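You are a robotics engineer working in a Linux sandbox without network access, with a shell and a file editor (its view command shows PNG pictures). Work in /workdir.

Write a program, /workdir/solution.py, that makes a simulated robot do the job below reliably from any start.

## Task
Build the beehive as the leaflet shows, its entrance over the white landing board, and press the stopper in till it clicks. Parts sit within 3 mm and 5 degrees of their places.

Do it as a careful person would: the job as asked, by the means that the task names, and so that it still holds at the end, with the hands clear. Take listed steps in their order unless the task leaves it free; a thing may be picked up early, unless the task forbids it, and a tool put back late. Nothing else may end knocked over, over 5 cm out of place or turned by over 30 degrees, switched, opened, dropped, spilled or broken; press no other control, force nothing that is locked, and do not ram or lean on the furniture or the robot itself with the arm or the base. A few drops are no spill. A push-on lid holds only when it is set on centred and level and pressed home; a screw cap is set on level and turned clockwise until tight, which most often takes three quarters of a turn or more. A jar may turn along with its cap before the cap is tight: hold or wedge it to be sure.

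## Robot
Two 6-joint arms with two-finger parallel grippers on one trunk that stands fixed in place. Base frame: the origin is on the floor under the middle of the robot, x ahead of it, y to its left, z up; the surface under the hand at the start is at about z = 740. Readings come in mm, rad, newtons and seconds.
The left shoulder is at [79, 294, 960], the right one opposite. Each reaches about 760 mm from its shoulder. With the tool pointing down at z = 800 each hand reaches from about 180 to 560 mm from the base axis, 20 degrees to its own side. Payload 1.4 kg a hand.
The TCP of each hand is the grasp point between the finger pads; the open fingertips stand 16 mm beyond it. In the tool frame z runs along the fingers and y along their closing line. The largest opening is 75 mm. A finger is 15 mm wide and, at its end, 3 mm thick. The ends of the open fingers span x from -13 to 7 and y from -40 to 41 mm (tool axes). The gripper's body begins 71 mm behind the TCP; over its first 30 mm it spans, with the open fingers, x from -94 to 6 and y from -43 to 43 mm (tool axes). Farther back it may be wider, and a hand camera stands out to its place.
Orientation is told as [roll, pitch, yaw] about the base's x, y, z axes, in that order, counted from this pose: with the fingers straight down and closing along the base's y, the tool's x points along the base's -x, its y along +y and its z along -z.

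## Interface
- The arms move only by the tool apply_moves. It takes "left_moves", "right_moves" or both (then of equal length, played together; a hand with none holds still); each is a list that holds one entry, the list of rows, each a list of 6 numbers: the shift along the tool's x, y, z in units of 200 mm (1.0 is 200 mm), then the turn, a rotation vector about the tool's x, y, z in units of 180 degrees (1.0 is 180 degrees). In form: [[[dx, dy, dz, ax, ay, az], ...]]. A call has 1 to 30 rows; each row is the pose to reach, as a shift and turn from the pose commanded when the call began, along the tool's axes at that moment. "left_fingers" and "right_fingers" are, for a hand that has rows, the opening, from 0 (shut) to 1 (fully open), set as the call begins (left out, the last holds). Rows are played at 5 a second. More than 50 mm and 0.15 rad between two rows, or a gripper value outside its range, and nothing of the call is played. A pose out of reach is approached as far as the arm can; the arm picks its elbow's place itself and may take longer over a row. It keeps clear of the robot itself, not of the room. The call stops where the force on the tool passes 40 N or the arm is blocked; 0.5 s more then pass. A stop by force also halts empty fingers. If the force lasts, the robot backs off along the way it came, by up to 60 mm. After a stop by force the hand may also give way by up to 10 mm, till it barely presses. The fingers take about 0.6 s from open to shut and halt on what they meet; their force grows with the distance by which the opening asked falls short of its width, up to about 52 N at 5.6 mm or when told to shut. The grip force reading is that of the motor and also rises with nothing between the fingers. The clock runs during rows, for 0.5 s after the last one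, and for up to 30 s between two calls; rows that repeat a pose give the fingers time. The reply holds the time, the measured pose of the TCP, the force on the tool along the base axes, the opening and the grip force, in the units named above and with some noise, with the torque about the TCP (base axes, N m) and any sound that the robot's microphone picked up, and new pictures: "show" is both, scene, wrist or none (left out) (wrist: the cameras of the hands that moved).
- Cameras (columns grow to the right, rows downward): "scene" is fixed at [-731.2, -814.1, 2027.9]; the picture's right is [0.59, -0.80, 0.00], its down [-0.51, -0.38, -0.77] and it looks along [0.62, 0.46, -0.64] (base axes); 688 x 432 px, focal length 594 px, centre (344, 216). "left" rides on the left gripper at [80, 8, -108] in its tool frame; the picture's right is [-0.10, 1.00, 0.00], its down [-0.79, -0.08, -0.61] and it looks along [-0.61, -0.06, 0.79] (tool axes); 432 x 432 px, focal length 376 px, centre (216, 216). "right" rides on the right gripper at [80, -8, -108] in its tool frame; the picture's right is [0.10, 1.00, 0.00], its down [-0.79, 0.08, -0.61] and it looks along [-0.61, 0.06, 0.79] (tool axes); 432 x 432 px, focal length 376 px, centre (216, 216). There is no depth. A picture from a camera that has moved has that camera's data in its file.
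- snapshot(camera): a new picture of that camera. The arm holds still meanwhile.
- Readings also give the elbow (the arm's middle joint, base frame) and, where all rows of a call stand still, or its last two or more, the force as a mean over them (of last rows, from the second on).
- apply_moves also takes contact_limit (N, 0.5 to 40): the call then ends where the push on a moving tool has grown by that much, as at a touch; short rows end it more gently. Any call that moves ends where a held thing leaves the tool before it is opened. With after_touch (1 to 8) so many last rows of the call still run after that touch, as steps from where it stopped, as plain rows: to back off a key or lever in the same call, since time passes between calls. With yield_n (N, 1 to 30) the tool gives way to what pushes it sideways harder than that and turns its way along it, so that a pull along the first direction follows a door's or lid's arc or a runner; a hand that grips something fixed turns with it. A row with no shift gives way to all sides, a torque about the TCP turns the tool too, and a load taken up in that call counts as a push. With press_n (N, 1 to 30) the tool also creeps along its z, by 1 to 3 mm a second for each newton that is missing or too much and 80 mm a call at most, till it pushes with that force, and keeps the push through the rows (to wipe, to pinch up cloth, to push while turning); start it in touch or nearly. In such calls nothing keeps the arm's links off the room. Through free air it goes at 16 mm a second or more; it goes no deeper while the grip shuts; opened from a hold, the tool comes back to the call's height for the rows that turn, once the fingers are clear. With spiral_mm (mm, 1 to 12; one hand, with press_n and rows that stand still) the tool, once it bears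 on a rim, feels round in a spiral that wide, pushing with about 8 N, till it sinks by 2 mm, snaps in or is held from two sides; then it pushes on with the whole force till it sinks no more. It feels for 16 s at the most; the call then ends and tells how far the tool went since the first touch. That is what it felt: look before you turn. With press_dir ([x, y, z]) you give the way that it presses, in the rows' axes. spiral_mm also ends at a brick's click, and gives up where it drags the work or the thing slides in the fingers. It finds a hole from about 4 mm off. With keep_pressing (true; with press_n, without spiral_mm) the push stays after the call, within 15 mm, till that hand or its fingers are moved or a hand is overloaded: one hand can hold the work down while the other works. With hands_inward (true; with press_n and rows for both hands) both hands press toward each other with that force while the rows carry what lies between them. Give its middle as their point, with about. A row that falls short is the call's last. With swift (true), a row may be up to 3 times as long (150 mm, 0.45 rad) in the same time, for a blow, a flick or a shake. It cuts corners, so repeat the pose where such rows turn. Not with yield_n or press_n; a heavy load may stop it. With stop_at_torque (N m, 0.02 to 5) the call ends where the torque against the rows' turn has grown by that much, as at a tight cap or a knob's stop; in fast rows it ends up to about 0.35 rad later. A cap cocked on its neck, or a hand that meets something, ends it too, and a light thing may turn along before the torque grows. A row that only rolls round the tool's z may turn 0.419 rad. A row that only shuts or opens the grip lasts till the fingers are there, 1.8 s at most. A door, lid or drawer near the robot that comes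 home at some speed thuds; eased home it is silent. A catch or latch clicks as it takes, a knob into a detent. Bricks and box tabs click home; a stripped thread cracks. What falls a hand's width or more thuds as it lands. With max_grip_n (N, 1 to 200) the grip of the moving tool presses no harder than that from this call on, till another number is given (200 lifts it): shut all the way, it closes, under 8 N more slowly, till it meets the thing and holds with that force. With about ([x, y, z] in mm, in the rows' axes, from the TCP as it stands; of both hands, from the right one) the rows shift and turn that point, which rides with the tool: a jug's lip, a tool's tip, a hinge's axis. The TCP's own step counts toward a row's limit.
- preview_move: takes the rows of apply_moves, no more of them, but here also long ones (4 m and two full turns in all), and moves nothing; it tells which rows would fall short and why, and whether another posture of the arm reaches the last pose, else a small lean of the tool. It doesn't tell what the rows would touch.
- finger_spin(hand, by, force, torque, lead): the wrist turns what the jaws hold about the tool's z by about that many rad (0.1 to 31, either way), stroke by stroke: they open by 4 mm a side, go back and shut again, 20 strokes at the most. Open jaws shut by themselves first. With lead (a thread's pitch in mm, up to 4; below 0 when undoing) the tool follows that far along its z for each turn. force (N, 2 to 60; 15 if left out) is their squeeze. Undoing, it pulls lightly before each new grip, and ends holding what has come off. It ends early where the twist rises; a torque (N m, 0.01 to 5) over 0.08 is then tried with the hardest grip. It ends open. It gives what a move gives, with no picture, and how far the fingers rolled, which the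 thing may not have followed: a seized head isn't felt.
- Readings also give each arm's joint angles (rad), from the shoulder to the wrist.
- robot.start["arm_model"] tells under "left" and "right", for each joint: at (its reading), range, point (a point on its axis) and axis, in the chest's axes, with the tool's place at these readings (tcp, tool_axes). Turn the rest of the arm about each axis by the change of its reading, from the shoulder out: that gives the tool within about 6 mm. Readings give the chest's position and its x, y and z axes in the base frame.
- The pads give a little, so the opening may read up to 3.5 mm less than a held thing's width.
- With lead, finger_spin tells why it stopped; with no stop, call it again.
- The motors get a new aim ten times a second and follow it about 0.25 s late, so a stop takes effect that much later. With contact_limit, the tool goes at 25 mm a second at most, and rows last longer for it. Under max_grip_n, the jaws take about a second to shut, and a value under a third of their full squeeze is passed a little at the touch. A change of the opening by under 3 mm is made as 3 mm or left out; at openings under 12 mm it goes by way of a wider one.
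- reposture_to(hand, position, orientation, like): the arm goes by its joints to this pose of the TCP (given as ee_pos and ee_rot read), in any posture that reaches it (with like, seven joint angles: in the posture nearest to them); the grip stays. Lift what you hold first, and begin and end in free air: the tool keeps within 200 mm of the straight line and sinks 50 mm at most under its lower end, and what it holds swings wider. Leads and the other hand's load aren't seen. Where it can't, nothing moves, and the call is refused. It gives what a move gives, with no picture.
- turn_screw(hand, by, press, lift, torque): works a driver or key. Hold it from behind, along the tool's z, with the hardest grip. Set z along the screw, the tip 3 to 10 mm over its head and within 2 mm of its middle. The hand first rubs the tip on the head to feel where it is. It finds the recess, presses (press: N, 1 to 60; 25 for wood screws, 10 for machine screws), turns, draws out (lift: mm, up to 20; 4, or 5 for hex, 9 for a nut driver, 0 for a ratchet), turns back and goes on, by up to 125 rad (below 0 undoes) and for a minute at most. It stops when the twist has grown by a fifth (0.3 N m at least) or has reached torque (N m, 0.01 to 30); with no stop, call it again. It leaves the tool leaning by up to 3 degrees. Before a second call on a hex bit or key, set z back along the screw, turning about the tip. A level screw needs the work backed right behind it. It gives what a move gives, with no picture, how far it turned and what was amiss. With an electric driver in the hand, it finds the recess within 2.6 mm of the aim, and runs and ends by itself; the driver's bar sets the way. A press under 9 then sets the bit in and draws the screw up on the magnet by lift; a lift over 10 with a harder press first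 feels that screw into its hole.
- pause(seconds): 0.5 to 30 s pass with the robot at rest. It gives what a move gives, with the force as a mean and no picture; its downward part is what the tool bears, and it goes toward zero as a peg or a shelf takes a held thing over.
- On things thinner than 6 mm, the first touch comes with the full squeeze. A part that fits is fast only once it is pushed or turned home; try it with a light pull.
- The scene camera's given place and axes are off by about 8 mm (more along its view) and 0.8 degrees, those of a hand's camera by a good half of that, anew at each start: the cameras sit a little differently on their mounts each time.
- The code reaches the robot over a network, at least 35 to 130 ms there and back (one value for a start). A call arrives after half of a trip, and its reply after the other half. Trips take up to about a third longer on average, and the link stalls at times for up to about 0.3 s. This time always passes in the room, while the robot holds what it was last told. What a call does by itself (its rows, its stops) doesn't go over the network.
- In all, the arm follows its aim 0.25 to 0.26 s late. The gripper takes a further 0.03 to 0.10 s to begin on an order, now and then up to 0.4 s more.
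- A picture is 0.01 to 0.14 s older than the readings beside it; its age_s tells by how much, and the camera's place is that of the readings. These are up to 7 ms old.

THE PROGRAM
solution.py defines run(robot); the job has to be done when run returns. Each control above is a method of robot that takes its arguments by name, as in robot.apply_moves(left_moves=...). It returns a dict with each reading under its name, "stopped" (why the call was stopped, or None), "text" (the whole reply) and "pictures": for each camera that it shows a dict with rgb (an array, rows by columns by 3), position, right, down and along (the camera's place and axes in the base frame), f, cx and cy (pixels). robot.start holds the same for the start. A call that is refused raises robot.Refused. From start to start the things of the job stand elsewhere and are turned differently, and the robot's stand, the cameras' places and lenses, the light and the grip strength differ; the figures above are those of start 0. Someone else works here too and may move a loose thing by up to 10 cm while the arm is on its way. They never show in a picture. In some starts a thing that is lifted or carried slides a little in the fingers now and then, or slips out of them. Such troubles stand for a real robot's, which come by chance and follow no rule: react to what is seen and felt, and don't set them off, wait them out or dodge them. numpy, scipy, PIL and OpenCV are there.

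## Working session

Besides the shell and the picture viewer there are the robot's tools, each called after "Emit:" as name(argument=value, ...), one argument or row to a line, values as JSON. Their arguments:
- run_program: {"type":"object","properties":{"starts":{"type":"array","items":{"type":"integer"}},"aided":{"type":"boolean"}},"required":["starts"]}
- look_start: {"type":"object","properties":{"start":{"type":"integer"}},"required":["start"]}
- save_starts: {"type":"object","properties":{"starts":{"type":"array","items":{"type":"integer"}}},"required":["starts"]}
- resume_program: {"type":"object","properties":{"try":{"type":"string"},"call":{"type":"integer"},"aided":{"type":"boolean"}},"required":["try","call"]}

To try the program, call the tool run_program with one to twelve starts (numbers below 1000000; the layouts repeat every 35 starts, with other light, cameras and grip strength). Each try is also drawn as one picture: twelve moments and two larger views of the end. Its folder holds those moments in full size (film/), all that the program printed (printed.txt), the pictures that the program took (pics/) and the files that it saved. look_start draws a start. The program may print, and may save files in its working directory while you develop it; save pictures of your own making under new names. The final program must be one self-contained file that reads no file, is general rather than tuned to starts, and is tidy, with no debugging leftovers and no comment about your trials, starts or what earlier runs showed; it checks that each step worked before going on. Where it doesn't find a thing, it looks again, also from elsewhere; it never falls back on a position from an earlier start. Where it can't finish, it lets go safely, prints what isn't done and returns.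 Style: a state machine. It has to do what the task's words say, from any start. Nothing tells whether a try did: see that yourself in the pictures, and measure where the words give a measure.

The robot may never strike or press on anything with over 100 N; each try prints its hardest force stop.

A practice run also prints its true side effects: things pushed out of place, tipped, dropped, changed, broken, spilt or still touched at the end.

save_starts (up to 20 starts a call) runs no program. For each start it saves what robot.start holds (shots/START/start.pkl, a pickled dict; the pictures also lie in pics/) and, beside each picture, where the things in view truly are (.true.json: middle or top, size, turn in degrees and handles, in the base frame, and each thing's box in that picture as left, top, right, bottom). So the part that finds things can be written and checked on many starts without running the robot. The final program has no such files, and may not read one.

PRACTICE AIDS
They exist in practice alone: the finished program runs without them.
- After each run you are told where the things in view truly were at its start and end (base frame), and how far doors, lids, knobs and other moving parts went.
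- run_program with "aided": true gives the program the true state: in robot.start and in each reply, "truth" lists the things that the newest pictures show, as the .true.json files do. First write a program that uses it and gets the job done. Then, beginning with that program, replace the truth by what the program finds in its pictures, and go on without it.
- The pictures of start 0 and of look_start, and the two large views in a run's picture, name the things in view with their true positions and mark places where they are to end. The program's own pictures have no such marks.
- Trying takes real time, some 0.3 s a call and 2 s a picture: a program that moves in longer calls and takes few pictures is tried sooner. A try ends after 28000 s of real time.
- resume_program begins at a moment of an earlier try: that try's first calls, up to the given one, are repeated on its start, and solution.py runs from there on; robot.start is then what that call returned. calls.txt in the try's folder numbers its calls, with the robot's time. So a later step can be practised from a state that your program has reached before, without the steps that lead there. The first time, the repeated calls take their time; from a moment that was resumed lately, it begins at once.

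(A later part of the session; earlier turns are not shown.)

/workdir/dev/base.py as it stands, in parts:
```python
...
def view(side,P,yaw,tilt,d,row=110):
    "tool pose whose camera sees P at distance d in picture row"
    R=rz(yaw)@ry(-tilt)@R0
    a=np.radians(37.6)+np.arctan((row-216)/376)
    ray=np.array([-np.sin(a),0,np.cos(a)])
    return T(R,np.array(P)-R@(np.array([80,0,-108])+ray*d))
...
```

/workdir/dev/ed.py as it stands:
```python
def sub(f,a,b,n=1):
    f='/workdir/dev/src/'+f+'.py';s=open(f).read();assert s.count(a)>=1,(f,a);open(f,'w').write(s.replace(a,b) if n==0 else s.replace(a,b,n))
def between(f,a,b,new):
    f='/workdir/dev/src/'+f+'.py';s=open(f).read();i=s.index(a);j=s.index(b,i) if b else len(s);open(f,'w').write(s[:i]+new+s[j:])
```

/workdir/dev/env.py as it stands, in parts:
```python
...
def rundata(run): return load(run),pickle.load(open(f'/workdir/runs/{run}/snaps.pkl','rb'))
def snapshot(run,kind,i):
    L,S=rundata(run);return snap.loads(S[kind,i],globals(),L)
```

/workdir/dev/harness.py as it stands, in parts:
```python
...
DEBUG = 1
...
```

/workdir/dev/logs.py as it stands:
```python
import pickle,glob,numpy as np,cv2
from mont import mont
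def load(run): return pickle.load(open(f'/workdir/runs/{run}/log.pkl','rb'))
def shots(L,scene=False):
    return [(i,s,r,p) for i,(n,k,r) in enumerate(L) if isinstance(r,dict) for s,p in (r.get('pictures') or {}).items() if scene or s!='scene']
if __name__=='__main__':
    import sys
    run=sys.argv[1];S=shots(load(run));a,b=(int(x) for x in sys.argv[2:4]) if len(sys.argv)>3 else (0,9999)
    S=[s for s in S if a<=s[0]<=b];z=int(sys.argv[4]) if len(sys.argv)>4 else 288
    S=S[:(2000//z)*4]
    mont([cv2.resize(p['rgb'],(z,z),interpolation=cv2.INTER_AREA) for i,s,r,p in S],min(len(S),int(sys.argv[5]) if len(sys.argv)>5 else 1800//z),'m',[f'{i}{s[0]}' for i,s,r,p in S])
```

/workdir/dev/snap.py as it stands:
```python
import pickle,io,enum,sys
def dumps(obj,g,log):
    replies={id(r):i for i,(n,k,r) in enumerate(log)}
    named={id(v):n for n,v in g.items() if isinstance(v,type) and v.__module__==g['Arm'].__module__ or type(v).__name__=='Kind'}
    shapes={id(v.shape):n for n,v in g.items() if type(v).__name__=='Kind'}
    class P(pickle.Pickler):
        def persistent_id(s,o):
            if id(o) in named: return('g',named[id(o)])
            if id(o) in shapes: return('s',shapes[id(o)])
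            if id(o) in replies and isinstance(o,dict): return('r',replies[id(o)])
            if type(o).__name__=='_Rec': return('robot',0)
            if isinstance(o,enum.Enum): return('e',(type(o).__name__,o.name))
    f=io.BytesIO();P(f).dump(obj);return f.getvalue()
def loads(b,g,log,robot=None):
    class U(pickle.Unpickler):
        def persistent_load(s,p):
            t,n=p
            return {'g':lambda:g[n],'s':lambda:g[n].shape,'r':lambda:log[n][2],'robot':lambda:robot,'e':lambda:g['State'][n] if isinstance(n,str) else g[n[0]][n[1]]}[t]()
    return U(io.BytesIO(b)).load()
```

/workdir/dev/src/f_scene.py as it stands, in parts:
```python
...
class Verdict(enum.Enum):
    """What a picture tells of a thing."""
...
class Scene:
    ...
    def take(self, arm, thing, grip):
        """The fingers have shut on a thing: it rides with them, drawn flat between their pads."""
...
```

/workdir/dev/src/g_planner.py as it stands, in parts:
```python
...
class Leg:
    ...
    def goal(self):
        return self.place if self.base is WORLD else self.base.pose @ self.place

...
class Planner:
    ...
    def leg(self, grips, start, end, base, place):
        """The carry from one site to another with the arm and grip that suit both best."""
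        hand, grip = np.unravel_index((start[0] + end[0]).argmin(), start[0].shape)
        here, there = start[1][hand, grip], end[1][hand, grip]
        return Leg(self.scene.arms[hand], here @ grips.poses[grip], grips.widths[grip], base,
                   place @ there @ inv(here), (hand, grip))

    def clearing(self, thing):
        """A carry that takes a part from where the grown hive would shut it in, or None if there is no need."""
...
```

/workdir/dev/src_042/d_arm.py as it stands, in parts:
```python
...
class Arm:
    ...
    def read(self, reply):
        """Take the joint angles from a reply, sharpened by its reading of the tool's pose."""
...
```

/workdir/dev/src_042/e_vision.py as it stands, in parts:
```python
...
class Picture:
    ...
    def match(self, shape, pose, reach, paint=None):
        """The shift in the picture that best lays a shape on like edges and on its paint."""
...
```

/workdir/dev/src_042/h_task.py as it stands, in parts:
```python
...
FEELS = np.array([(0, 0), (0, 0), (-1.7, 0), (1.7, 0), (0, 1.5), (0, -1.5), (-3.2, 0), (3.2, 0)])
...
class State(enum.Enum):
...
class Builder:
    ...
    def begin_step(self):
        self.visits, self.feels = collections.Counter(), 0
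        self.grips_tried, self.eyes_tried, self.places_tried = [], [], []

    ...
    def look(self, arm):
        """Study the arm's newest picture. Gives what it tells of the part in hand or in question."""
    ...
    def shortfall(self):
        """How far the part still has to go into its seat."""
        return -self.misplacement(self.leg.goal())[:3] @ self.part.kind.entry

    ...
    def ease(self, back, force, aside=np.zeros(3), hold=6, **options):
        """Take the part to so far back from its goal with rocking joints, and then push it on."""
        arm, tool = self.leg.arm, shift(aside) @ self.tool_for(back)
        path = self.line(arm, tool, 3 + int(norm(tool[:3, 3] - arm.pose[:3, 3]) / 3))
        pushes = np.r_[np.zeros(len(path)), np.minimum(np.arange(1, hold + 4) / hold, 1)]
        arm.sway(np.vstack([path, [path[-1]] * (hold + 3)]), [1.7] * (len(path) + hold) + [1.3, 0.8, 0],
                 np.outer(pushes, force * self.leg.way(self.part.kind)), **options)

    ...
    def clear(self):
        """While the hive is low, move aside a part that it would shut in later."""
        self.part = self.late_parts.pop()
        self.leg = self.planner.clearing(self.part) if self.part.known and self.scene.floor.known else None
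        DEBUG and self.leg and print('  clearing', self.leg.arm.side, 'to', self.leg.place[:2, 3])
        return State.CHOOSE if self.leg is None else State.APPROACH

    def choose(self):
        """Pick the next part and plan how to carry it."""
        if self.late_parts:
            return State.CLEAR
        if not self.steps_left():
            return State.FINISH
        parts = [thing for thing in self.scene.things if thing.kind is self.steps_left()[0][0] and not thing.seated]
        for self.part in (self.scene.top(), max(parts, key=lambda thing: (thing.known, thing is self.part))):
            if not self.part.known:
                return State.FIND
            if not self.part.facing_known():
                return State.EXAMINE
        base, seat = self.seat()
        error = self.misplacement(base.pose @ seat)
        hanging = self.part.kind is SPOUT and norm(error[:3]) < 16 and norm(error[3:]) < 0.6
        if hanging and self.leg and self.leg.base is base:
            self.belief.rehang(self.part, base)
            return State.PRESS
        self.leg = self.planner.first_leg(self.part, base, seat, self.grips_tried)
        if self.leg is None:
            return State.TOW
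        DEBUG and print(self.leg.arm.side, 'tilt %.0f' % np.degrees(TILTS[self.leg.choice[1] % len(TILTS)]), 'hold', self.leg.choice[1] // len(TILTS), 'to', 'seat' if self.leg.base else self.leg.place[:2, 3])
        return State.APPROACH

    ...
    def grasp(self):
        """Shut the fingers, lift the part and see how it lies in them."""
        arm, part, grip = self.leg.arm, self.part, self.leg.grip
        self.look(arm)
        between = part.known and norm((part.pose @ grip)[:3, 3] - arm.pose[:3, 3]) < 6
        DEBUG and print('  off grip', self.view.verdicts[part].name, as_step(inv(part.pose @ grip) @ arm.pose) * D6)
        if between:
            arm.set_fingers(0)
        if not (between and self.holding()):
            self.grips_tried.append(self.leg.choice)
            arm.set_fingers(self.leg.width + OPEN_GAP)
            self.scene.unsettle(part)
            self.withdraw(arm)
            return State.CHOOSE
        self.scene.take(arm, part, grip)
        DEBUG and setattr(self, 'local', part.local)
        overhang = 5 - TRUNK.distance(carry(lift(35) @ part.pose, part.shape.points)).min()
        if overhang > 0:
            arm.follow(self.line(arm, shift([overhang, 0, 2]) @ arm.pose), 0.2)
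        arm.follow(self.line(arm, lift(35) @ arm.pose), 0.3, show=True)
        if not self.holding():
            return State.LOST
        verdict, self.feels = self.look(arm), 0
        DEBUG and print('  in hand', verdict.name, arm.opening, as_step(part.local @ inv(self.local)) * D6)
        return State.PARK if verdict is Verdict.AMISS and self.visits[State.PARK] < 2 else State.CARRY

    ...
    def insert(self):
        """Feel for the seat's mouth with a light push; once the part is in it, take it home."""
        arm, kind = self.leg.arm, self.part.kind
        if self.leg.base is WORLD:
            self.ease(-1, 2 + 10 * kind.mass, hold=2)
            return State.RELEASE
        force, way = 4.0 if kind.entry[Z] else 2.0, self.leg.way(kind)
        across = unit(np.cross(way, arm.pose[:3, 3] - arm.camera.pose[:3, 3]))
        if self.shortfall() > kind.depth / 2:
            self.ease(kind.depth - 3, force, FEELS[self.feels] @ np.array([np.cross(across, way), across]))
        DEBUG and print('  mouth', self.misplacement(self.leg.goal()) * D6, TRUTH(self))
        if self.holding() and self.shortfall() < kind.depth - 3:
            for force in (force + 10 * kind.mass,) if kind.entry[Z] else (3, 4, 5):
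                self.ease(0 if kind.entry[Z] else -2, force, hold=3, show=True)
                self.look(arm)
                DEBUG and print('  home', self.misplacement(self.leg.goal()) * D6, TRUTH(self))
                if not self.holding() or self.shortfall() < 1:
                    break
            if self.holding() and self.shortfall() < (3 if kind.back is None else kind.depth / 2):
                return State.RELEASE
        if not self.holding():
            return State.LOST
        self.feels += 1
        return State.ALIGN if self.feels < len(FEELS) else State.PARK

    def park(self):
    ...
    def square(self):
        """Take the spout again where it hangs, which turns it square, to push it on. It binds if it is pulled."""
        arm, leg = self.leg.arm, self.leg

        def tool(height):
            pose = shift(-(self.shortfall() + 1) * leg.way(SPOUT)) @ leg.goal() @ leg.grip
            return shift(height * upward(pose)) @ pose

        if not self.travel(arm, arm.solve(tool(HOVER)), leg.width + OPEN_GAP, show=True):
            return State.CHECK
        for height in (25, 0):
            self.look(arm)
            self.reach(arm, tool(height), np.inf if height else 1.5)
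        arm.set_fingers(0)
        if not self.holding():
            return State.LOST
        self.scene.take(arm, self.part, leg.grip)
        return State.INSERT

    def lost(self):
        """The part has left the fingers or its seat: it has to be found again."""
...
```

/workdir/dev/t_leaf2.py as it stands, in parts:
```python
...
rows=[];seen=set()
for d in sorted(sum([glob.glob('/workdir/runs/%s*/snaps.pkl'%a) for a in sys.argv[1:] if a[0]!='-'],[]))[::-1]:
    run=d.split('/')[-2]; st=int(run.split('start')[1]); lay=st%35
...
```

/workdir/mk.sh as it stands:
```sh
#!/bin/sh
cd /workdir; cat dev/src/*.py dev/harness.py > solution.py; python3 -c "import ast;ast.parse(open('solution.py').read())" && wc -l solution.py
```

```bash
cd /workdir; awk '/INJECT drop divider/,/divider is in its place/' runs/043_start45/out.txt | grep -v "allows\|^INSERT\|^ALIGN" | cut -c1-150 | head -70; echo; awk '/INJECT move green/,/PARK #237/' runs/043_start65/out.txt | grep -v "allows\|^INSERT\|^ALIGN" | cut -c1-150 | head -40
```

```text
INJECT drop divider [ 377.4 -190.6  775.7]
LOST #84 t=192 
CHOOSE #86 t=196 
  plan cost 4.7 right tilt 14 hold 0 to seat
APPROACH #86 t=196 brood divider
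  seen SEEN [-0.1  0.3  0.1 -0.   0.  -0.1]
   ELSEWHERE call 88 brood divider [312.0, -131.0, 752.0] -107.0 0 was [[380.0, -188.0, 752.0]]
  seen GONE [-0.2  0.3  0.1 -0.   0.  -0.1]
CHOOSE #89 t=210 
FIND #89 t=210 
CHOOSE #90 t=227 
  plan cost 4.4 left tilt 7 hold 0 to seat
APPROACH #90 t=227 brood divider
  seen SEEN [ 0.   0.4  0.1 -0.   0.  -0.1]
  seen SEEN [-0.   0.5  0.1 -0.   0.  -0. ]
GRASP #97 t=252 
  off grip SEEN [ 0.3 -0.4  0.3  0.2  0.1  0.1]
  in hand SEEN 12.9 [ 0.2  0.1  0.1  0.3 -0.2 -0. ]
CARRY #99 t=256 
  carried True [-50.   86.6  15. ] SEEN ['S', 'S'] [-0.1  0.2  0.1  0.   0.  -0. ]
  align  S S [-1.7  0.7 11.4 -0.1  0.  -0.3] +- [0.2 0.2 0.3] | true [-2.   0.1 11.5] yaw 0 tilt 0
  mouth [-1.7 -2.6  7.7 -0.8  0.6  0.2] | true [-2.2 -2.9  8.5] yaw 0 tilt 1
  align  S S [ 0.4 -0.7 13.6 -0.   0.1  0.2] +- [0.1 0.2 0.3] | true [-0.1 -1.  13.5] yaw 0 tilt 0
  mouth [-1.3 -2.1  8.  -0.5  0.3 -0.1] | true [-1.2 -2.9  8.5] yaw 0 tilt 0
  align  S S [ 0.3 -1.5 11.6  0.1  0.1  0.4] +- [0.1 0.2 0.3] | true [-0.1 -2.  11.5] yaw 0 tilt 0
  mouth [-0.8 -1.6  7.4 -0.7  0.1  0. ] | true [-0.2 -3.   7.5] yaw 0 tilt 1
  align  S S [-0.1 -0.9 11.9 -0.2  0.3  0.1] +- [0.1 0.2 0.3] | true [-0.1 -1.  11.5] yaw 0 tilt 0
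  mouth [-1.6 -2.4  8.3 -0.4  0.4  0.1] | true [-2.2 -2.9  8.5] yaw 0 tilt 0
  align  S S [-0.7 -0.  12.4 -0.2 -0.  -0. ] +- [0.1 0.2 0.3] | true [-1.1 -0.9 11.5] yaw 0 tilt 0
  mouth [-3.  -0.4  8.3 -0.3  0.2 -0.1] | true [-3.1 -1.8  8.5] yaw 0 tilt 0
  align  S S [ 0.6  0.1 12.7  0.1  0.1  0. ] +- [0.1 0.2 0.3] | true [ 0.   0.  12.5] yaw 0 tilt 0
  mouth [-0.5 -0.6  7.7 -0.3  0.2 -0. ] | true [-0.1 -2.   8.5] yaw 0 tilt 0
  align  S S [ 0.9  0.3 10.9 -0.1 -0.4 -0. ] +- [0.1 0.2 0.3] | true [ 1.  -0.1 10.5] yaw 0 tilt 1
  mouth [-1.3  0.4  8.  -0.5  0.6  0.3] | true [-1.9  1.1  8.5] yaw 0 tilt 1
  align  S S [ 0.2  0.7 12.2  0.  -0.1 -0.2] +- [0.1 0.2 0.3] | true [ 0.   0.  11.5] yaw 0 tilt 0
  mouth [-1.4 -3.2  7.6 -0.3  0.1 -0.2] | true [-2.3 -3.9  8.5] yaw 0 tilt 0
PARK #125 t=321 
CARRY #126 t=322 
  align  S None [ 0.9  0.3  6.3  0.3 -0.1  0.1] +- [1.5 2.  0.4] 
RELEASE #130 t=333 
CHOOSE #133 t=338 
  plan cost 6.0 left tilt 22 hold 0 to seat
APPROACH #133 t=338 brood divider
  seen SEEN [ 0.1 -0.3  0.1 -0.  -0.   0. ]
  seen SEEN [ 0.2 -0.2  0.1 -0.   0.   0. ]
GRASP #139 t=349 
  off grip SEEN [-0.8  0.1 -0.4  0.1  0.   0. ]
  in hand SEEN 12.9 [ 0.1  0.  -0.  -0.2 -0.2 -0. ]
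CARRY #141 t=352 
  carried True [-173.2  100.    15. ] SEEN ['H', 'H'] [-0. -0.  0. -0.  0. -0.]
  align  S S [ 0.8 -0.3 11.4  0.3  0.   0.3] +- [0.1 0.3 0.3] | true [ 0.9 -1.1 10.5] yaw 0 tilt 0
  mouth [-1.3 -1.2  8.3 -0.4  0.3  0.1] | true [-2.1 -1.9  8.5] yaw 0 tilt 1
  align  S S [-1.4  0.  12.8 -0.3  0.3  0. ] +- [0.1 0.3 0.2] | true [-1.1 -0.9 12.5] yaw 0 tilt 0
  mouth [-2.3 -1.   7.9 -0.4  0.4 -0.1] | true [-2.2 -2.9  8.5] yaw 0 tilt 0
  align  S S [-1.  -0.2 13.  -0.2  0.2  0. ] +- [0.1 0.3 0.2] | true [-1.1 -0.9 12.5] yaw 0 tilt 0
  mouth [-3.1  2.   7.8 -0.2  0.6 -0.1] | true [-3.   0.2  7.5] yaw 0 tilt 1
  align  S S [ 0.7  0.1 11.7  0.5 -0.1  0.2] +- [0.1 0.3 0.2] | true [ 0.9 -1.1 11.5] yaw 0 tilt 0
  mouth [-1.6 -2.2  8.  -0.1  0.2 -0.1] | true [-1.3 -3.9  8.5] yaw 0 tilt 0
  align  S S [-0.3  0.9 11.  -0.1 -0.2  0. ] +- [0.1 0.3 0.2] | true [ 0.   0.  10.5] yaw 0 tilt 0
  mouth [-2.2 -0.9  7.8 -0.2  0.3  0. ] | true [-2.1 -1.9  8.5] yaw -1 tilt 1
  align  S S [ 0.1 -0.9 12.3 -0.3  0.  -0. ] +- [0.1 0.3 0.2] | true [-0.1 -1.  11.5] yaw 0 tilt 0
  mouth [ 1.  -1.1  7.6 -0.4  0.1 -0.4] | true [-0.1 -2.   8.5] yaw -1 tilt 0
  align  S S [-0.1  1.2 13.1  0.5 -0.1 -0.1] +- [0.1 0.3 0.2] | true [ 0.1  1.  12.5] yaw -1 tilt 0
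  mouth [-3.7  2.8  7.1 -0.3  1.1  0.1] | true [-2.9  1.2  7.5] yaw 0 tilt 1
  align  S S [ 1.9  0.4 10.9  0.3 -0.2  0.1] +- [0.1 0.3 0.2] | true [ 2.  -0.1 10.5] yaw 0 tilt 0
  mouth [-1.2 -4.   8.  -0.2  0.3 -0. ] | true [-2.3 -4.8  8.5] yaw 0 tilt 1
PARK #167 t=418 
CARRY #168 t=419 
  align  S None [ 0.1 -0.6  3.6 -0.2 -0.1 -0. ] +- [2.2 1.9 1. ] 
RELEASE #172 t=430 

INJECT move green [-2.5 70.9  0. ]
  tight path -5.4 room -6.3 False
  carried False [-25.  -43.3  15. ] SEEN ['H', 'H'] [ 0. -0.  0.  0. -0. -0.]
PARK #132 t=324 
CARRY #132 t=324 
  align  S None [ 0.8 -0.8  5.8  0.1  0.2  0.1] +- [2.8 1.4 0.6] 
RELEASE #136 t=335 
CHOOSE #139 t=340 
  plan cost 3.9 left tilt 7 hold 1 to seat
APPROACH #139 t=340 green brood box
  seen SEEN [ 0.1  0.3 -0.  -0.   0.  -0.1]
  seen SEEN [ 0.1  0.4 -0.  -0.   0.  -0.1]
GRASP #144 t=351 
  off grip SEEN [ 1.8  0.6  0.  -0.   0.2 -0.4]
  in hand SEEN 19.8 [-0.4  0.1  0.7 -0.1 -0.4 -0.1]
CARRY #146 t=355 
  carried True [ 0. 50. 15.] SEEN ['H', 'H'] [-0. -0. -0.  0.  0. -0.]
  align  S A [-0.5 -1.6 17.1 -0.5  0.   0. ] +- [0.9 1.  0.7] | true [68.8 12.9 17. ] yaw 4 tilt 0
  mouth [-1.2 -3.3 15.2 -0.8  0.5 -0.2] | true [68.2 10.8 16. ] yaw 4 tilt 1
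  align  S A [-1.1 -3.1 16.3 -0.6  0.2 -0.1] +- [0.9 1.  0.7] | true [69.1 11.  16. ] yaw 4 tilt 0
  align  S A [-0.5 -3.  16.3 -0.5  0.3 -0. ] +- [0.9 1.  0.7] | true [69.  11.9 16. ] yaw 4 tilt 0
  align  S A [-1.3 -2.7 15.9 -0.5  0.3 -0.2] +- [0.9 1.  0.7] | true [68.  11.8 16. ] yaw 4 tilt 0
  align  S A [-0.9 -2.5 16.2 -0.5  0.1 -0.1] +- [0.9 1.  0.7] | true [69.  11.9 16. ] yaw 4 tilt 0
  mouth [-0.9 -2.3 15.1 -1.1  0.5  0.2] | true [68.  11.8 16. ] yaw 4 tilt 1
  align  S A [-1.7 -2.1 15.6 -0.7  0.6 -0. ] +- [0.9 1.  0.7] | true [68.  11.8 16. ] yaw 4 tilt 1
  align  S A [-1.  -2.2 15.6 -0.5  0.5  0.1] +- [0.9 1.  0.7] | true [68.  11.8 16. ] yaw 4 tilt 0
  mouth [-1.5 -2.8 14.1 -0.8  0.6 -0.3] | true [68.  11.8 15. ] yaw 4 tilt 1
  align  S A [-1.9 -2.8 15.4 -0.6  0.9 -0. ] +- [0.9 1.  0.7] | true [68.  11.8 15. ] yaw 4 tilt 1
  align  S A [-1.  -3.2 15.5 -0.7  0.7  0. ] +- [0.9 1.  0.7] | true [68.2 10.8 15. ] yaw 4 tilt 1
  align  S A [-1.5 -2.8 15.6 -0.6  0.5 -0.1] +- [0.9 1.  0.7] | true [68.2 10.8 16. ] yaw 4 tilt 0
  align  S A [-2.  -3.  15.9 -0.8  0.3 -0.2] +- [0.9 1.  0.7] | true [68.2 10.8 16. ] yaw 4 tilt 0
  mouth [-1.7 -2.8 13.3 -0.9  0.2  0.2] | true [68.2 10.8 14. ] yaw 5 tilt 2
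  align  S A [-1.  -2.7 14.5 -0.2  1.3 -0.2] +- [0.9 1.  0.7] | true [68.2 10.8 15. ] yaw 4 tilt 1
  align  S A [-1.3 -2.4 15.3 -0.6  0.8  0. ] +- [0.9 1.  0.7] | true [69.  11.9 15. ] yaw 4 tilt 1
  align  S A [-1.2 -2.4 15.5 -0.6  0.5  0.2] +- [0.9 1.  0.7] | true [69.  11.9 16. ] yaw 5 tilt 0
  align  S A [-1.3 -2.6 15.8 -0.5  0.  -0.1] +- [0.9 1.  0.7] | true [68.2 10.8 16. ] yaw 4 tilt 0
  mouth [ 0.5 -2.1 11.6 -1.1 -0.1  0.3] | true [70.  12.1 13. ] yaw 5 tilt 3
  align  S A [-1.  -1.8 12.4 -0.7  3.1  0.2] +- [0.9 1.  0.8] | true [70.  12.1 13. ] yaw 4 tilt 3
  align  S A [-0.8 -2.  15.4 -0.5  0.2  0.1] +- [0.9 1.  0.7] | true [68.2 10.8 16. ] yaw 4 tilt 0
  mouth [-0.1 -2.4 12.1 -0.4 -0.   0.3] | true [69.1 11.  13. ] yaw 5 tilt 3
```

```bash
cd /workdir; awk '/INJECT drop stopper/,/stopper is in its place/' runs/043_start45/out.txt | grep -v "allows\|^INSERT\|^ALIGN" | cut -c1-150 | tail -n +28 | head -40; cat > dev/t_feel.py <<'E'
import glob,re,sys,collections,numpy as np
cnt=collections.defaultdict(list); base=collections.defaultdict(collections.Counter); pairs=[]
for f in sorted(sum([glob.glob(f'/workdir/runs/{a}*/out.txt') for a in sys.argv[1:]],[])):
    name=None;n=0;vs=[];m=[]
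    for l in open(f):
        if l.startswith('APPROACH'): name=l.split(' ',3)[3].strip();n=0;vs=[];m=[]
        if l.startswith('  align'):
            v=re.search(r'[SHAG] (S|H|A|G|None) \[',l)
            if v and v.group(1)!='None': vs.append(v.group(1))
        if l.startswith('  mouth'):
            n+=1;m.append(np.array(re.search(r'\[(.*?)\]',l).group(1).split(),float))
        if n and l.startswith(('RELEASE','PARK','LOST')):
            cnt[name].append(n if l[0]=='R' else -n); base[name][''.join(sorted(set(vs)))]+=1
            if n>2 : pairs.append((name,f.split('/')[-2],m[0][:3],m[1][:3]))
            n=0
for k,v in cnt.items(): print(k,sorted(collections.Counter(v).items()),dict(base[k]))
for p in pairs: print(*p)
E
python3 dev/t_feel.py 035 036 037 038 039 040 041 042 043
```

```text
RELEASE #347 t=846 
CHOOSE #350 t=851 
  plan cost 4.5 left tilt 22 hold 0 to seat
APPROACH #350 t=851 vent stopper
  seen SEEN [ 0.7 -0.2 -0.2  0.   0.   0. ]
  seen SEEN [ 0.8 -0.2 -0.2  0.   0.  -0. ]
GRASP #357 t=868 
  off grip SEEN [ 1.3 -0.7  0.1  0.1  0.4 -0.1]
  in hand SEEN 24.5 [-0.1 -0.1 -0.2  0.3  0.4  0.2]
CARRY #359 t=871 
  carried True [0. 0. 0.] SEEN ['H', 'H', 'H', 'H', 'S'] [ 0.3  0.2  0.1  0.1  0.  -0. ]
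  align  S S [-0.7 -1.6 16.3 -0.2  0.4  0. ] +- [0.7 0.2 0.5] | true [ 1.3 -1.5 17. ] yaw 56 tilt 1
  mouth [ 1.3  0.4  0.2  0.1 -1.   0. ] | true [0. 0. 1.] yaw 56 tilt 1
  home [-0.8  0.   0.8  0.   0.8 -0. ] | true [0. 0. 1.] yaw 56 tilt 1
RELEASE #364 t=885 
CHECK #367 t=890 
  check ['S'] [-0.8 -0.4  1.3  0.   0.7 -0. ] | true [0. 0. 1.] yaw 56 tilt 0
PRESS #367 t=890 
  pusher left tilt 18
  press 14 [ 6.4  0.3  3.9  0.   1.4 -0. ] [-5.8, 4.2, 7.4]
  press 20 [ 6.6  0.5  5.   0.   1.5 -0. ] [1.4, -0.8, 18.3]
  press 25 [ 8.4 -0.9  6.6 -0.   1.9  0.2] [-1.0, 0.1, 22.0]
  press 30 [10.2 -0.   9.  -0.1  2.5  0.1] [-1.6, 1.3, 24.6]
  press 35 [11.2  0.9 12.4 -0.1  2.8 -0.1] [-1.4, 0.4, 30.4]
   NOTE call 378 stopped in row 7 (left hand): the arm was blocked (hand on something outside); 
  press 39 [ 1.2 -0.1  1.8  0.2  0.  -0.1] [-0.9, 0.4, 2.5]
CHECK #381 t=916 
  check ['S'] [-0.5 -0.1  1.3 -0.1  0.8  0. ] | true [0. 0. 1.] yaw 55 tilt 0
PRESS #381 t=916 
  pusher left tilt 18
  press 14 [ 5.1  1.1  4.1 -0.1  0.9 -0.1] [5.9, -3.6, 14.5]
  press 20 [ 6.3  0.5  5.  -0.1  1.2  0.1] [-3.1, 2.4, 15.8]
  press 25 [ 8.1  0.7  7.2 -0.1  1.5  0.1] [2.1, -1.5, 23.5]
  press 30 [ 8.7  1.4  8.  -0.2  1.7 -0.1] [4.0, -2.9, 28.6]
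   NOTE call 393 heard: snap
  press 35 [10.9  1.1 13.6 -0.2  2.4 -0. ] [-2.8, 0.6, 29.3]
CHECK #396 t=944 
  check ['S'] [-0.1 -0.2  0.8 -0.4  0.8  0. ] | true [0. 0. 0.] yaw 53 tilt 0
944 s: the vent stopper is in its place.
yellow nest box [(1, 52), (2, 7), (3, 4), (5, 1)] {'S': 27, 'H': 37}
entrance spout [(-8, 1), (-1, 1), (1, 52), (2, 8), (4, 7)] {'S': 68, 'A': 1}
brood divider [(-8, 6), (1, 9), (2, 6), (3, 17), (5, 2), (6, 1), (7, 4)] {'S': 45}
green brood box [(-8, 4), (1, 36), (2, 1), (3, 1), (6, 1)] {'AS': 1, 'S': 31, 'H': 5, 'HS': 2, 'A': 4}
blue honey box [(1, 35), (2, 3)] {'H': 35, 'HS': 1, 'S': 1, 'A': 1}
feeder cup [(1, 73)] {'S': 73}
red hive roof [(1, 23), (2, 7), (3, 5)] {'H': 35}
vent stopper [(1, 29), (4, 1)] {'S': 30}
brood divider 035_start44 [-0.7 -1.1  8.6] [-1.2 -2.9  8.2]
entrance spout 035_start45 [  0.6 -16.1   0.4] [ -0.9 -17.7   1.3]
red hive roof 035_start46 [-1.  -1.6 10.8] [-0.2 -1.8 10.4]
brood divider 035_start49 [-1.3  2.6  8.1] [-0.7  1.9  7.4]
brood divider 035_start50 [-0.  -1.4  8.2] [-1.3 -2.2  9.1]
entrance spout 036_start44 [ -0.1 -16.6   0.7] [  0.6 -17.2   0.9]
brood divider 036_start44 [-0.7 -2.3  8.5] [ 0.1 -3.2  7.7]
red hive roof 036_start44 [ 1.2 -1.3  8.7] [-0.5 -0.5  8.5]
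brood divider 036_start50 [-2.  -0.6  8.7] [-0.7 -1.3  8.4]
brood divider 036_start53 [-0.8 -1.8  8. ] [-0.7 -1.9  7.9]
entrance spout 036_start55 [ -0.  -16.7  -0.1] [  1.3 -17.   -0.2]
brood divider 036_start55 [-2.5  1.   8. ] [-1.9 -0.2  7.5]
brood divider 036_start55 [ 0.2 -2.   7.3] [ 0.7 -2.3  7.5]
brood divider 036_start57 [0.4 1.7 8.3] [0.8 2.2 8.1]
red hive roof 036_start57 [-0.2 -0.2  9.7] [ 0.2 -1.3  9.4]
green brood box 037_start59 [ 1.9 -0.2  9.2] [ 1.3 -1.7  9.3]
brood divider 037_start62 [2.  1.  7.7] [1.2 0.1 7.1]
brood divider 037_start63 [-0.4 -1.4  7.9] [-0.6 -1.2  7.5]
entrance spout 037_start64 [ -1.9 -17.1   0.1] [ -2.4 -16.4   0.5]
brood divider 037_start64 [-2.6 -0.9  8.5] [-1.3 -1.7  7.8]
brood divider 037_start65 [-0.2 -2.   8. ] [-0.8 -2.6  7.7]
brood divider 037_start66 [-1.3 -1.2  6.8] [-1.  -1.8  6.4]
entrance spout 038_start59 [ -0.3 -16.5   0.7] [  0.1 -15.6  -0.6]
entrance spout 038_start7 [  7.7 -13.2   3.2] [  8.3 -12.9   3.7]
yellow nest box 039_start31 [1.6 3.5 9.4] [0.7 2.3 9.5]
yellow nest box 040_start13 [ 2.7 -3.4  9.6] [ 1.3 -2.3  9.6]
brood divider 041_start16 [0.4 0.8 7.9] [0.6 0.9 8.2]
brood divider 041_start17 [-1.9 -2.4  7.8] [-1.1 -2.6  7.9]
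yellow nest box 041_start24 [-2.3  4.5 11.5] [-1.8  3.5 10.9]
brood divider 041_start4 [ 0.2 -1.8  8.1] [ 0.1 -2.   8.5]
brood divider 041_start60 [ 0.3 -1.3  8.1] [-0.6 -2.9  7.8]
brood divider 041_start60 [1.9 1.2 8.5] [-0.8 -1.9  7.8]
red hive roof 041_start7 [ 2.7 -1.2  9.5] [ 2.7 -1.1  9.5]
brood divider 042_start16 [1.2 0.5 8.4] [0.9 1.3 8.2]
brood divider 042_start44 [-1.4 -0.8  7.6] [-1.7 -1.6  8.4]
brood divider 042_start51 [-1.3  1.4  7.8] [0.5 1.1 7.8]
yellow nest box 042_start65 [ 0.8  3.  11.1] [-0.9  3.  10.3]
brood divider 042_start68 [-1.3 -2.6  7.1] [-0.5 -2.8  6.9]
red hive roof 042_start68 [ 1.5 -2.2  9.1] [ 0.6 -2.   8.7]
vent stopper 042_start68 [-0.7 -1.5  9.9] [-1.9 -3.4  9.6]
brood divider 042_start86 [0.8 2.2 8. ] [0.5 2.3 8.2]
brood divider 042_start86 [3.6 0.4 8.2] [1.1 1.1 8.6]
yellow nest box 043_start24 [-0.4  3.9 10.7] [-0.9  2.9 10.4]
brood divider 043_start24 [ 2.2 -1.3  6. ] [2.  0.4 5.5]
entrance spout 043_start45 [  0.3 -16.8   1.1] [  1.1 -15.5   0.1]
brood divider 043_start45 [-1.7 -2.6  7.7] [-1.3 -2.1  8. ]
brood divider 043_start45 [-1.3 -1.2  8.3] [-2.3 -1.   7.9]
brood divider 043_start45 [ 0.4 -1.2  7.4] [-0.5 -0.2  7.4]
entrance spout 043_start65 [  0.  -15.8   0.7] [ -0.4 -15.2   0.1]
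green brood box 043_start65 [-1.2 -3.3 15.2] [-0.9 -2.3 15.1]
green brood box 043_start65 [-0.5 -0.5 14.5] [-0.4 -2.2 14.5]
green brood box 043_start65 [-0.2 -0.8 14.1] [ 0.  -1.9 14. ]
green brood box 043_start65 [-5.9 -1.6 12.5] [-2.9 -1.  13.2]
green brood box 043_start65 [-2.2 -2.2 13.8] [-1.9 -2.9 13.4]
brood divider 043_start66 [2.2 0.4 7.9] [-0.2 -1.1  6.6]
```

```bash
cd /workdir; python3 - <<'E'
import glob,re
for f in sorted(glob.glob('/workdir/runs/0[34]*/out.txt')):
    L=open(f).read().split('\n'); out=[];on=False
    for i,l in enumerate(L):
        if l.startswith('APPROACH'): on='stopper' in l
        if not on: continue
        if l.startswith('  pusher'): out.append('|'+l.split()[1][0]+l.split()[3])
        if 'blocked' in l or 'force on' in l: out.append('STOP')
        if 'snap' in l or 'click' in l:
            m=re.match(r'  press (\d+) \[(.*?)\] \[(.*?)\]',L[i+1])
            out.append('snap@%s(%.0f)'%(m.group(1),float(m.group(3).split(',')[2])) if m else 'snap-other')
    if out: print(f.split('/')[-2].replace('_start','/'),*out,end='; ')
E
echo; awk '/INJECT drop cup/,/yellow nest box$/' runs/043_start24/out.txt | cut -c1-150 | head -20;  sed -n 1,14p runs/043_start24/out.txt | cut -c1-150
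```

```text
030/21 |l22 snap@20(18); 032/10 |l18 snap@25(22); 032/16 |l14 snap@25(22); 032/19 |l18 snap@20(20); 032/56 |l22 snap@25(21); 032/61 |l14 snap@30(23); 032/7 |l14 snap@25(23); 032/8 |l7 snap@25(21); 033/26 |l14 snap@35(26); 035/46 |l14 snap@30(24); 035/47 |l22 snap@20(19); 036/44 |l18 snap@25(21); 036/48 |l14 snap@25(19); 036/49 |l18 snap@30(24); 036/50 |l18 snap@20(18); 036/52 |l14 snap@25(22); 036/53 |l18 snap@35(31); 036/55 |l14 snap@39(31); 036/57 |l14 snap@39(31); 037/58 |l14 snap@25(23); 037/62 |l18 snap@35(30); 037/63 |l7 snap@25(21); 037/64 |l18 snap@25(20); 037/65 |l18 snap@20(16); 037/66 |l18 snap@25(20); 041/17 |l14 snap@25(20); 041/24 |l22 snap@25(24); 041/33 |l14 snap@35(28); 041/4 |l14 snap@25(22); 041/60 |l14 snap@25(20); 041/7 |l14 snap@25(22); 041/9 |l18 snap@25(23); 042/16 |l14 snap@20(18); 042/44 |l18 snap@20(16); 042/51 |l14 snap@35(32); 042/68 |l14 snap@25(20); 042/86 |l14 snap@25(22); 043/45 |l18 STOP |l18 snap@35(29); 043/66 |l18 snap@35(30); 
INJECT drop cup [612.4  50.3 801.9]
LOST #28 t=72 
CHOOSE #30 t=75 
CLEAR #30 t=75 
CHOOSE #30 t=75 
CLEAR #30 t=75 
CHOOSE #30 t=75 
EXAMINE #30 t=75 
CHOOSE #31 t=78 
  plan cost 3.7 left tilt 7 hold 3 to seat
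APPROACH #31 t=78 yellow nest box
SURVEY #0 t=0 
CHOOSE #16 t=25 
CLEAR #16 t=25 
CHOOSE #16 t=25 
CLEAR #16 t=25 
  clearing left to [330.   0.]
APPROACH #16 t=25 feeder cup
  seen SEEN [-0.7  1.2  0.  -0.   0.   0.2]
  seen SEEN [-0.   1.   0.  -0.   0.  -0.5]
GRASP #23 t=64 
  off grip SEEN [-0.   1.1  0.7  0.1  0.1 -0.1]
  in hand SEEN 26.4 [-0.1 -0.2 -0.1  0.3  0.6  0.6]
CARRY #25 t=67 
INJECT drop cup [612.4  50.3 801.9]
```

```bash
cd /workdir/dev; cat > t_known.py <<'E'
from env import *
import env
for d in sorted(sum([glob.glob('/workdir/runs/%s*/snaps.pkl'%a) for a in sys.argv[1:]],[])):
    run=d.split('/')[-2]
    ks=sorted(j for k,j in rundata(run)[1] if k=='state')
    if len(ks)<3 or ks[0]!=0: continue
    b,st=snapshot(run,'state',ks[1])
    print(run.replace('_start','/'),[t.kind.name.split()[-1] for t in b.scene.things if not t.known],end='; ',flush=True)
E
python3 t_known.py 043 042 041 037 036; echo; grep -c "^FIND" ../runs/04[123]*/out.txt ../runs/03[67]*/out.txt | sed 's/..\/runs\///; s/\/out.txt//' | tr '\n' ' '
```

```text
036/44 []; 036/48 []; 036/49 []; 036/50 []; 036/52 []; 036/53 []; 036/55 []; 036/57 []; 037/58 []; 037/59 ['jar', 'jar']; 037/60 []; 037/62 []; 037/63 []; 037/64 []; 037/65 []; 037/66 []; 041/16 ['stopper']; 041/17 []; 041/24 ['leaflet', 'jar', 'jar']; 041/33 []; 041/4 []; 041/60 []; 041/7 ['jar']; 041/9 ['jar', 'jar']; 042/16 []; 042/24 ['jar']; 042/44 []; 042/51 []; 042/59 ['jar', 'jar']; 042/65 []; 042/68 []; 042/86 []; 043/24 ['jar']; 043/45 ['jar']; 043/65 []; 043/66 []; 
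041_start16:7 041_start17:0 041_start24:1 041_start33:1 041_start4:0 041_start60:0 041_start7:0 041_start9:1 042_start16:1 042_start24:0 042_start44:1 042_start51:1 042_start59:0 042_start65:0 042_start68:0 042_start86:0 043_start24:8 043_start45:4 043_start65:6 043_start66:4 036_start44:4 036_start48:4 036_start49:1 036_start50:3 036_start52:3 036_start53:3 036_start55:1 036_start57:6 037_start58:2 037_start59:1 037_start60:6 037_start62:1 037_start63:2 037_start64:2 037_start65:1 037_start66:2 
```

```bash
cd /workdir/dev; python3 - <<'E'
from ed import *
between('h_task','''        self.part = self.late_parts.pop()
''','''    def choose(self):''','''        self.part = self.late_parts[-1]
        if not (self.part.known or self.visits[State.FIND]):
            return State.FIND
        possible = self.part.known and self.scene.floor.known and self.visits[State.APPROACH] < 4
        self.leg = self.planner.clearing(self.part) if possible else None
        DEBUG and self.leg and print('  clearing', self.leg.arm.side, 'to', self.leg.place[:2, 3])
        if self.leg is not None:
            return State.APPROACH
        self.late_parts.pop()
        self.begin_step()
        return State.CHOOSE

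''')
sub('h_task','''        self.visits, self.feels = collections.Counter(), 0
''','''        self.visits, self.strays = collections.Counter(), []
''')
sub('h_task','''        verdict, self.feels = self.look(arm), 0
''','''        verdict, self.strays = self.look(arm), []
''')
sub('h_task','''        if self.shortfall() > kind.depth / 2:
            self.ease(kind.depth - 3, force, FEELS[self.feels] @ np.array([np.cross(across, way), across]))
''','''        sideways = np.array([np.cross(across, way), across])
        # The push makes the soft arm stray from its aim, much the same way each time.
        aim = FEELS[len(self.strays)] - sum(self.strays) / (len(self.strays) + 0.3)
        if self.shortfall() > kind.depth / 2:
            self.ease(kind.depth - 3, force, aim @ sideways)
        self.strays.append(np.clip(sideways @ (self.part.pose - self.leg.goal())[:3, 3] - aim, -4, 4))
''')
sub('h_task','''        self.feels += 1
        return State.ALIGN if self.feels < len(FEELS) else State.PARK
''','''        verdict = self.view.verdicts.get(self.leg.base)
        if len(self.strays) < (2 if verdict is Verdict.AMISS else len(FEELS)):
            return State.ALIGN
        self.leg.base.known = verdict is Verdict.SEEN
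        return State.PARK
''')
E
grep -n "feels\|strays" src/*.py harness.py
```

```text
src/h_task.py:63:        self.visits, self.strays = collections.Counter(), []
src/h_task.py:320:        verdict, self.strays = self.look(arm), []
src/h_task.py:388:        aim = FEELS[len(self.strays)] - sum(self.strays) / (len(self.strays) + 0.3)
src/h_task.py:391:        self.strays.append(np.clip(sideways @ (self.part.pose - self.leg.goal())[:3, 3] - aim, -4, 4))
src/h_task.py:405:        if len(self.strays) < (2 if verdict is Verdict.AMISS else len(FEELS)):
```

```bash
cd /workdir/dev; python3 - <<'E'
from ed import *
sub('h_task','''        self.scene.take(arm, self.part, leg.grip)
        return State.INSERT
''','''        self.scene.take(arm, self.part, leg.grip)
        self.strays = []
        return State.INSERT
''')
E
cd ..; : > dev/inject.txt; ./mk.sh
```

```text
2403 solution.py
```

Emit:
run_program(
  starts=[94,59,80,37,41,97,69,40],
  aided=true,
)

```text
start 94: the program ran to its end; ended at 619 s after 257 calls; force stops 0; side effects: none; picture: runs/044_start94/film.png
truly, at the start (base frame, mm): hive floor middle [501.0, 82.0, 759.0], turned -180.0 degrees; yellow nest box middle [440.0, 270.0, 770.0], turned -90.0 degrees; entrance spout middle [302.0, -170.0, 753.0], turned 69.0 degrees; brood divider middle [465.0, -216.0, 752.0], turned 174.0 degrees; green brood box middle [616.0, 277.0, 770.0], turned 89.0 degrees; blue honey box middle [447.0, 456.0, 763.0], turned -113.0 degrees; feeder cup middle [495.0, -106.0, 753.0], turned -172.0 degrees; feeder cup middle [656.0, 62.0, 753.0], turned -73.0 degrees; red hive roof middle [623.0, -138.0, 758.0], turned -81.0 degrees; vent stopper middle [367.0, -319.0, 753.0], turned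 -32.0 degrees; stopper holder middle [520.0, -345.0, 748.0], turned -90.0 degrees
truly, at the end (base frame, mm): hive floor middle [501.0, 82.0, 759.0], turned -180.0 degrees; yellow nest box middle [501.0, 67.0, 798.0], turned -180.0 degrees; entrance spout middle [500.0, 139.0, 791.0], turned 179.0 degrees; green brood box middle [500.0, 67.0, 848.0], turned 0.0 degrees; blue honey box middle [500.0, 66.0, 891.0], turned -180.0 degrees; red hive roof middle [500.0, 66.0, 922.0], turned 0.0 degrees; vent stopper middle [500.0, 66.0, 924.0], turned 15.0 degrees; stopper holder middle [520.0, -345.0, 748.0], turned -90.0 degrees
FINISH #255 t=614 
real 1555 cpu 78 sim 619.2 calls 258 pics 131

start 59: the program ran to its end; ended at 557 s after 226 calls; force stops 0; side effects: none; picture: runs/044_start59/film.png
truly, at the start (base frame, mm): hive floor middle [501.0, 82.0, 759.0], turned -180.0 degrees; yellow nest box middle [440.0, 270.0, 770.0], turned -90.0 degrees; entrance spout middle [302.0, -170.0, 753.0], turned 69.0 degrees; brood divider middle [465.0, -216.0, 752.0], turned 174.0 degrees; green brood box middle [616.0, 277.0, 770.0], turned 89.0 degrees; blue honey box middle [447.0, 456.0, 763.0], turned -113.0 degrees; feeder cup middle [495.0, -106.0, 753.0], turned -172.0 degrees; feeder cup middle [656.0, 62.0, 753.0], turned -73.0 degrees; red hive roof middle [623.0, -138.0, 758.0], turned -81.0 degrees; vent stopper middle [367.0, -319.0, 753.0], turned -32.0 degrees; stopper holder middle [520.0, -345.0, 748.0], turned -90.0 degrees
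truly, at the end (base frame, mm): hive floor middle [501.0, 82.0, 759.0], turned -180.0 degrees; yellow nest box middle [501.0, 67.0, 798.0], turned -180.0 degrees; entrance spout middle [500.0, 138.0, 791.0], turned -180.0 degrees; green brood box middle [501.0, 67.0, 848.0], turned 0.0 degrees; blue honey box middle [500.0, 67.0, 891.0], turned -180.0 degrees; red hive roof middle [500.0, 67.0, 922.0], turned 0.0 degrees; vent stopper middle [500.0, 67.0, 924.0], turned 17.0 degrees; stopper holder middle [520.0, -345.0, 748.0], turned -90.0 degrees
FINISH #224 t=552 
real 1439 cpu 68 sim 557.4 calls 227 pics 115

start 80: the program ran to its end; ended at 510 s after 219 calls; force stops 0; side effects: none; picture: runs/044_start80/film.png
truly, at the start (base frame, mm): hive floor middle [430.0, 39.0, 759.0], turned -86.0 degrees; yellow nest box middle [393.0, 263.0, 770.0], turned 85.0 degrees; entrance spout middle [535.0, -432.0, 753.0], turned 149.0 degrees; brood divider middle [377.0, -189.0, 752.0], turned -108.0 degrees; green brood box middle [559.0, 273.0, 770.0], turned -90.0 degrees; blue honey box middle [437.0, 462.0, 763.0], turned 97.0 degrees; feeder cup middle [620.0, -321.0, 753.0], turned -174.0 degrees; feeder cup middle [370.0, -328.0, 753.0], turned -11.0 degrees; red hive roof middle [541.0, -188.0, 758.0], turned -88.0 degrees; vent stopper middle [545.0, -362.0, 753.0], turned 155.0 degrees; stopper holder middle [470.0, -345.0, 748.0], turned -90.0 degrees
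truly, at the end (base frame, mm): hive floor middle [430.0, 39.0, 759.0], turned -86.0 degrees; yellow nest box middle [445.0, 40.0, 798.0], turned -86.0 degrees; entrance spout middle [374.0, 35.0, 791.0], turned -86.0 degrees; green brood box middle [445.0, 40.0, 848.0], turned -86.0 degrees; blue honey box middle [445.0, 39.0, 891.0], turned -86.0 degrees; red hive roof middle [444.0, 39.0, 922.0], turned -86.0 degrees; vent stopper middle [444.0, 39.0, 924.0], turned -151.0 degrees; stopper holder middle [470.0, -345.0, 748.0], turned -90.0 degrees
FINISH #217 t=506 
real 1382 cpu 43 sim 510.2 calls 220 pics 115

start 37: the program ran to its end; ended at 476 s after 198 calls; force stops 0; side effects: none; picture: runs/044_start37/film.png
truly, at the start (base frame, mm): hive floor middle [339.0, 110.0, 759.0], turned -17.0 degrees; yellow nest box middle [300.0, 320.0, 770.0], turned -93.0 degrees; entrance spout middle [360.0, -183.0, 753.0], turned -169.0 degrees; brood divider middle [716.0, -188.0, 752.0], turned 3.0 degrees; green brood box middle [524.0, 357.0, 770.0], turned 99.0 degrees; blue honey box middle [586.0, 593.0, 763.0], turned 29.0 degrees; feeder cup middle [358.0, -314.0, 753.0], turned -19.0 degrees; feeder cup middle [490.0, -180.0, 753.0], turned 9.0 degrees; red hive roof middle [559.0, -8.0, 758.0], turned -77.0 degrees; vent stopper middle [337.0, -85.0, 753.0], turned 0.0 degrees; stopper holder middle [470.0, -295.0, 748.0], turned -90.0 degrees
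truly, at the end (base frame, mm): hive floor middle [340.0, 110.0, 759.0], turned -17.0 degrees; yellow nest box middle [344.0, 125.0, 798.0], turned -17.0 degrees; entrance spout middle [323.0, 57.0, 791.0], turned -17.0 degrees; green brood box middle [345.0, 125.0, 848.0], turned 163.0 degrees; red hive roof middle [344.0, 124.0, 922.0], turned -17.0 degrees; vent stopper middle [344.0, 124.0, 924.0], turned 28.0 degrees; stopper holder middle [470.0, -295.0, 748.0], turned -90.0 degrees
FINISH #196 t=472 
real 1375 cpu 50 sim 476.0 calls 199 pics 107

start 41: the program ran to its end; ended at 630 s after 244 calls; force stops 0; side effects: none; picture: runs/044_start41/film.png
truly, at the start (base frame, mm): hive floor middle [422.0, 96.0, 759.0], turned -90.0 degrees; yellow nest box middle [310.0, 301.0, 770.0], turned -77.0 degrees; entrance spout middle [296.0, -283.0, 753.0], turned 24.0 degrees; brood divider middle [312.0, -102.0, 752.0], turned 37.0 degrees; green brood box middle [542.0, 332.0, 770.0], turned 176.0 degrees; blue honey box middle [405.0, 589.0, 763.0], turned 7.0 degrees; feeder cup middle [359.0, -254.0, 753.0], turned -71.0 degrees; feeder cup middle [539.0, -227.0, 753.0], turned 141.0 degrees; red hive roof middle [543.0, -100.0, 758.0], turned -92.0 degrees; vent stopper middle [411.0, -406.0, 753.0], turned 122.0 degrees; stopper holder middle [470.0, -295.0, 748.0], turned -90.0 degrees
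truly, at the end (base frame, mm): hive floor middle [422.0, 96.0, 759.0], turned -90.0 degrees; yellow nest box middle [437.0, 97.0, 798.0], turned -90.0 degrees; entrance spout middle [366.0, 96.0, 791.0], turned -90.0 degrees; green brood box middle [437.0, 97.0, 848.0], turned 90.0 degrees; blue honey box middle [437.0, 96.0, 891.0], turned -90.0 degrees; red hive roof middle [436.0, 96.0, 922.0], turned -90.0 degrees; vent stopper middle [436.0, 96.0, 924.0], turned -178.0 degrees; stopper holder middle [470.0, -295.0, 748.0], turned -90.0 degrees
FINISH #242 t=626 
real 1572 cpu 122 sim 630.1 calls 245 pics 126

start 97: the program ran to its end; ended at 504 s after 199 calls; force stops 0; side effects: none; picture: runs/044_start97/film.png
truly, at the start (base frame, mm): hive floor middle [429.0, 120.0, 759.0], turned -108.0 degrees; yellow nest box middle [405.0, 321.0, 770.0], turned -180.0 degrees; entrance spout middle [474.0, -429.0, 753.0], turned 109.0 degrees; brood divider middle [324.0, -285.0, 752.0], turned -177.0 degrees; green brood box middle [594.0, 328.0, 770.0], turned -95.0 degrees; blue honey box middle [337.0, 557.0, 763.0], turned 94.0 degrees; feeder cup middle [330.0, -26.0, 753.0], turned 125.0 degrees; feeder cup middle [538.0, -258.0, 753.0], turned -80.0 degrees; red hive roof middle [549.0, -107.0, 758.0], turned 92.0 degrees; vent stopper middle [607.0, -375.0, 753.0], turned 88.0 degrees; stopper holder middle [470.0, -295.0, 748.0], turned -90.0 degrees
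truly, at the end (base frame, mm): hive floor middle [429.0, 120.0, 759.0], turned -108.0 degrees; yellow nest box middle [443.0, 115.0, 798.0], turned -108.0 degrees; entrance spout middle [375.0, 137.0, 791.0], turned -108.0 degrees; green brood box middle [442.0, 115.0, 848.0], turned -108.0 degrees; red hive roof middle [441.0, 114.0, 922.0], turned 72.0 degrees; vent stopper middle [441.0, 114.0, 924.0], turned 130.0 degrees; stopper holder middle [470.0, -295.0, 748.0], turned -90.0 degrees
FINISH #197 t=499 
real 1372 cpu 68 sim 503.6 calls 200 pics 101

start 69: the program ran to its end; ended at 577 s after 231 calls; force stops 0; side effects: none; picture: runs/044_start69/film.png
truly, at the start (base frame, mm): hive floor middle [391.0, 181.0, 759.0], turned 93.0 degrees; yellow nest box middle [327.0, 456.0, 770.0], turned -69.0 degrees; entrance spout middle [479.0, -158.0, 753.0], turned -36.0 degrees; brood divider middle [333.0, -183.0, 752.0], turned -118.0 degrees; green brood box middle [557.0, 391.0, 770.0], turned 27.0 degrees; blue honey box middle [402.0, 652.0, 763.0], turned 101.0 degrees; feeder cup middle [405.0, -57.0, 753.0], turned -87.0 degrees; feeder cup middle [461.0, -314.0, 753.0], turned 67.0 degrees; red hive roof middle [584.0, -34.0, 758.0], turned -96.0 degrees; vent stopper middle [562.0, -315.0, 753.0], turned -74.0 degrees; stopper holder middle [470.0, -245.0, 748.0], turned -90.0 degrees
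truly, at the end (base frame, mm): hive floor middle [391.0, 181.0, 759.0], turned 93.0 degrees; yellow nest box middle [376.0, 180.0, 798.0], turned 93.0 degrees; green brood box middle [375.0, 180.0, 848.0], turned 93.0 degrees; red hive roof middle [375.0, 179.0, 922.0], turned -87.0 degrees; vent stopper middle [375.0, 179.0, 924.0], turned -3.0 degrees; stopper holder middle [470.0, -245.0, 748.0], turned -90.0 degrees
FINISH #229 t=574 
real 1528 cpu 74 sim 577.2 calls 232 pics 119

start 40: the program ran to its end; ended at 544 s after 215 calls; force stops 0; side effects: none; picture: runs/044_start40/film.png
truly, at the start (base frame, mm): hive floor middle [440.0, 120.0, 759.0], turned -90.0 degrees; yellow nest box middle [380.0, 293.0, 770.0], turned 93.0 degrees; entrance spout middle [414.0, -209.0, 753.0], turned -20.0 degrees; brood divider middle [304.0, -160.0, 752.0], turned -1.0 degrees; green brood box middle [556.0, 335.0, 770.0], turned -102.0 degrees; blue honey box middle [464.0, 514.0, 763.0], turned 172.0 degrees; feeder cup middle [387.0, -31.0, 753.0], turned 73.0 degrees; feeder cup middle [446.0, -129.0, 753.0], turned -1.0 degrees; red hive roof middle [557.0, -71.0, 758.0], turned -86.0 degrees; vent stopper middle [412.0, -339.0, 753.0], turned -39.0 degrees; stopper holder middle [470.0, -295.0, 748.0], turned -90.0 degrees
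truly, at the end (base frame, mm): hive floor middle [440.0, 120.0, 759.0], turned -90.0 degrees; yellow nest box middle [455.0, 120.0, 798.0], turned -90.0 degrees; entrance spout middle [384.0, 121.0, 791.0], turned -90.0 degrees; green brood box middle [455.0, 121.0, 848.0], turned -90.0 degrees; blue honey box middle [454.0, 120.0, 891.0], turned 90.0 degrees; red hive roof middle [454.0, 120.0, 922.0], turned -90.0 degrees; vent stopper middle [454.0, 120.0, 924.0], turned 11.0 degrees; stopper holder middle [470.0, -295.0, 748.0], turned -90.0 degrees
FINISH #213 t=540 
real 1514 cpu 71 sim 543.7 calls 216 pics 113
```

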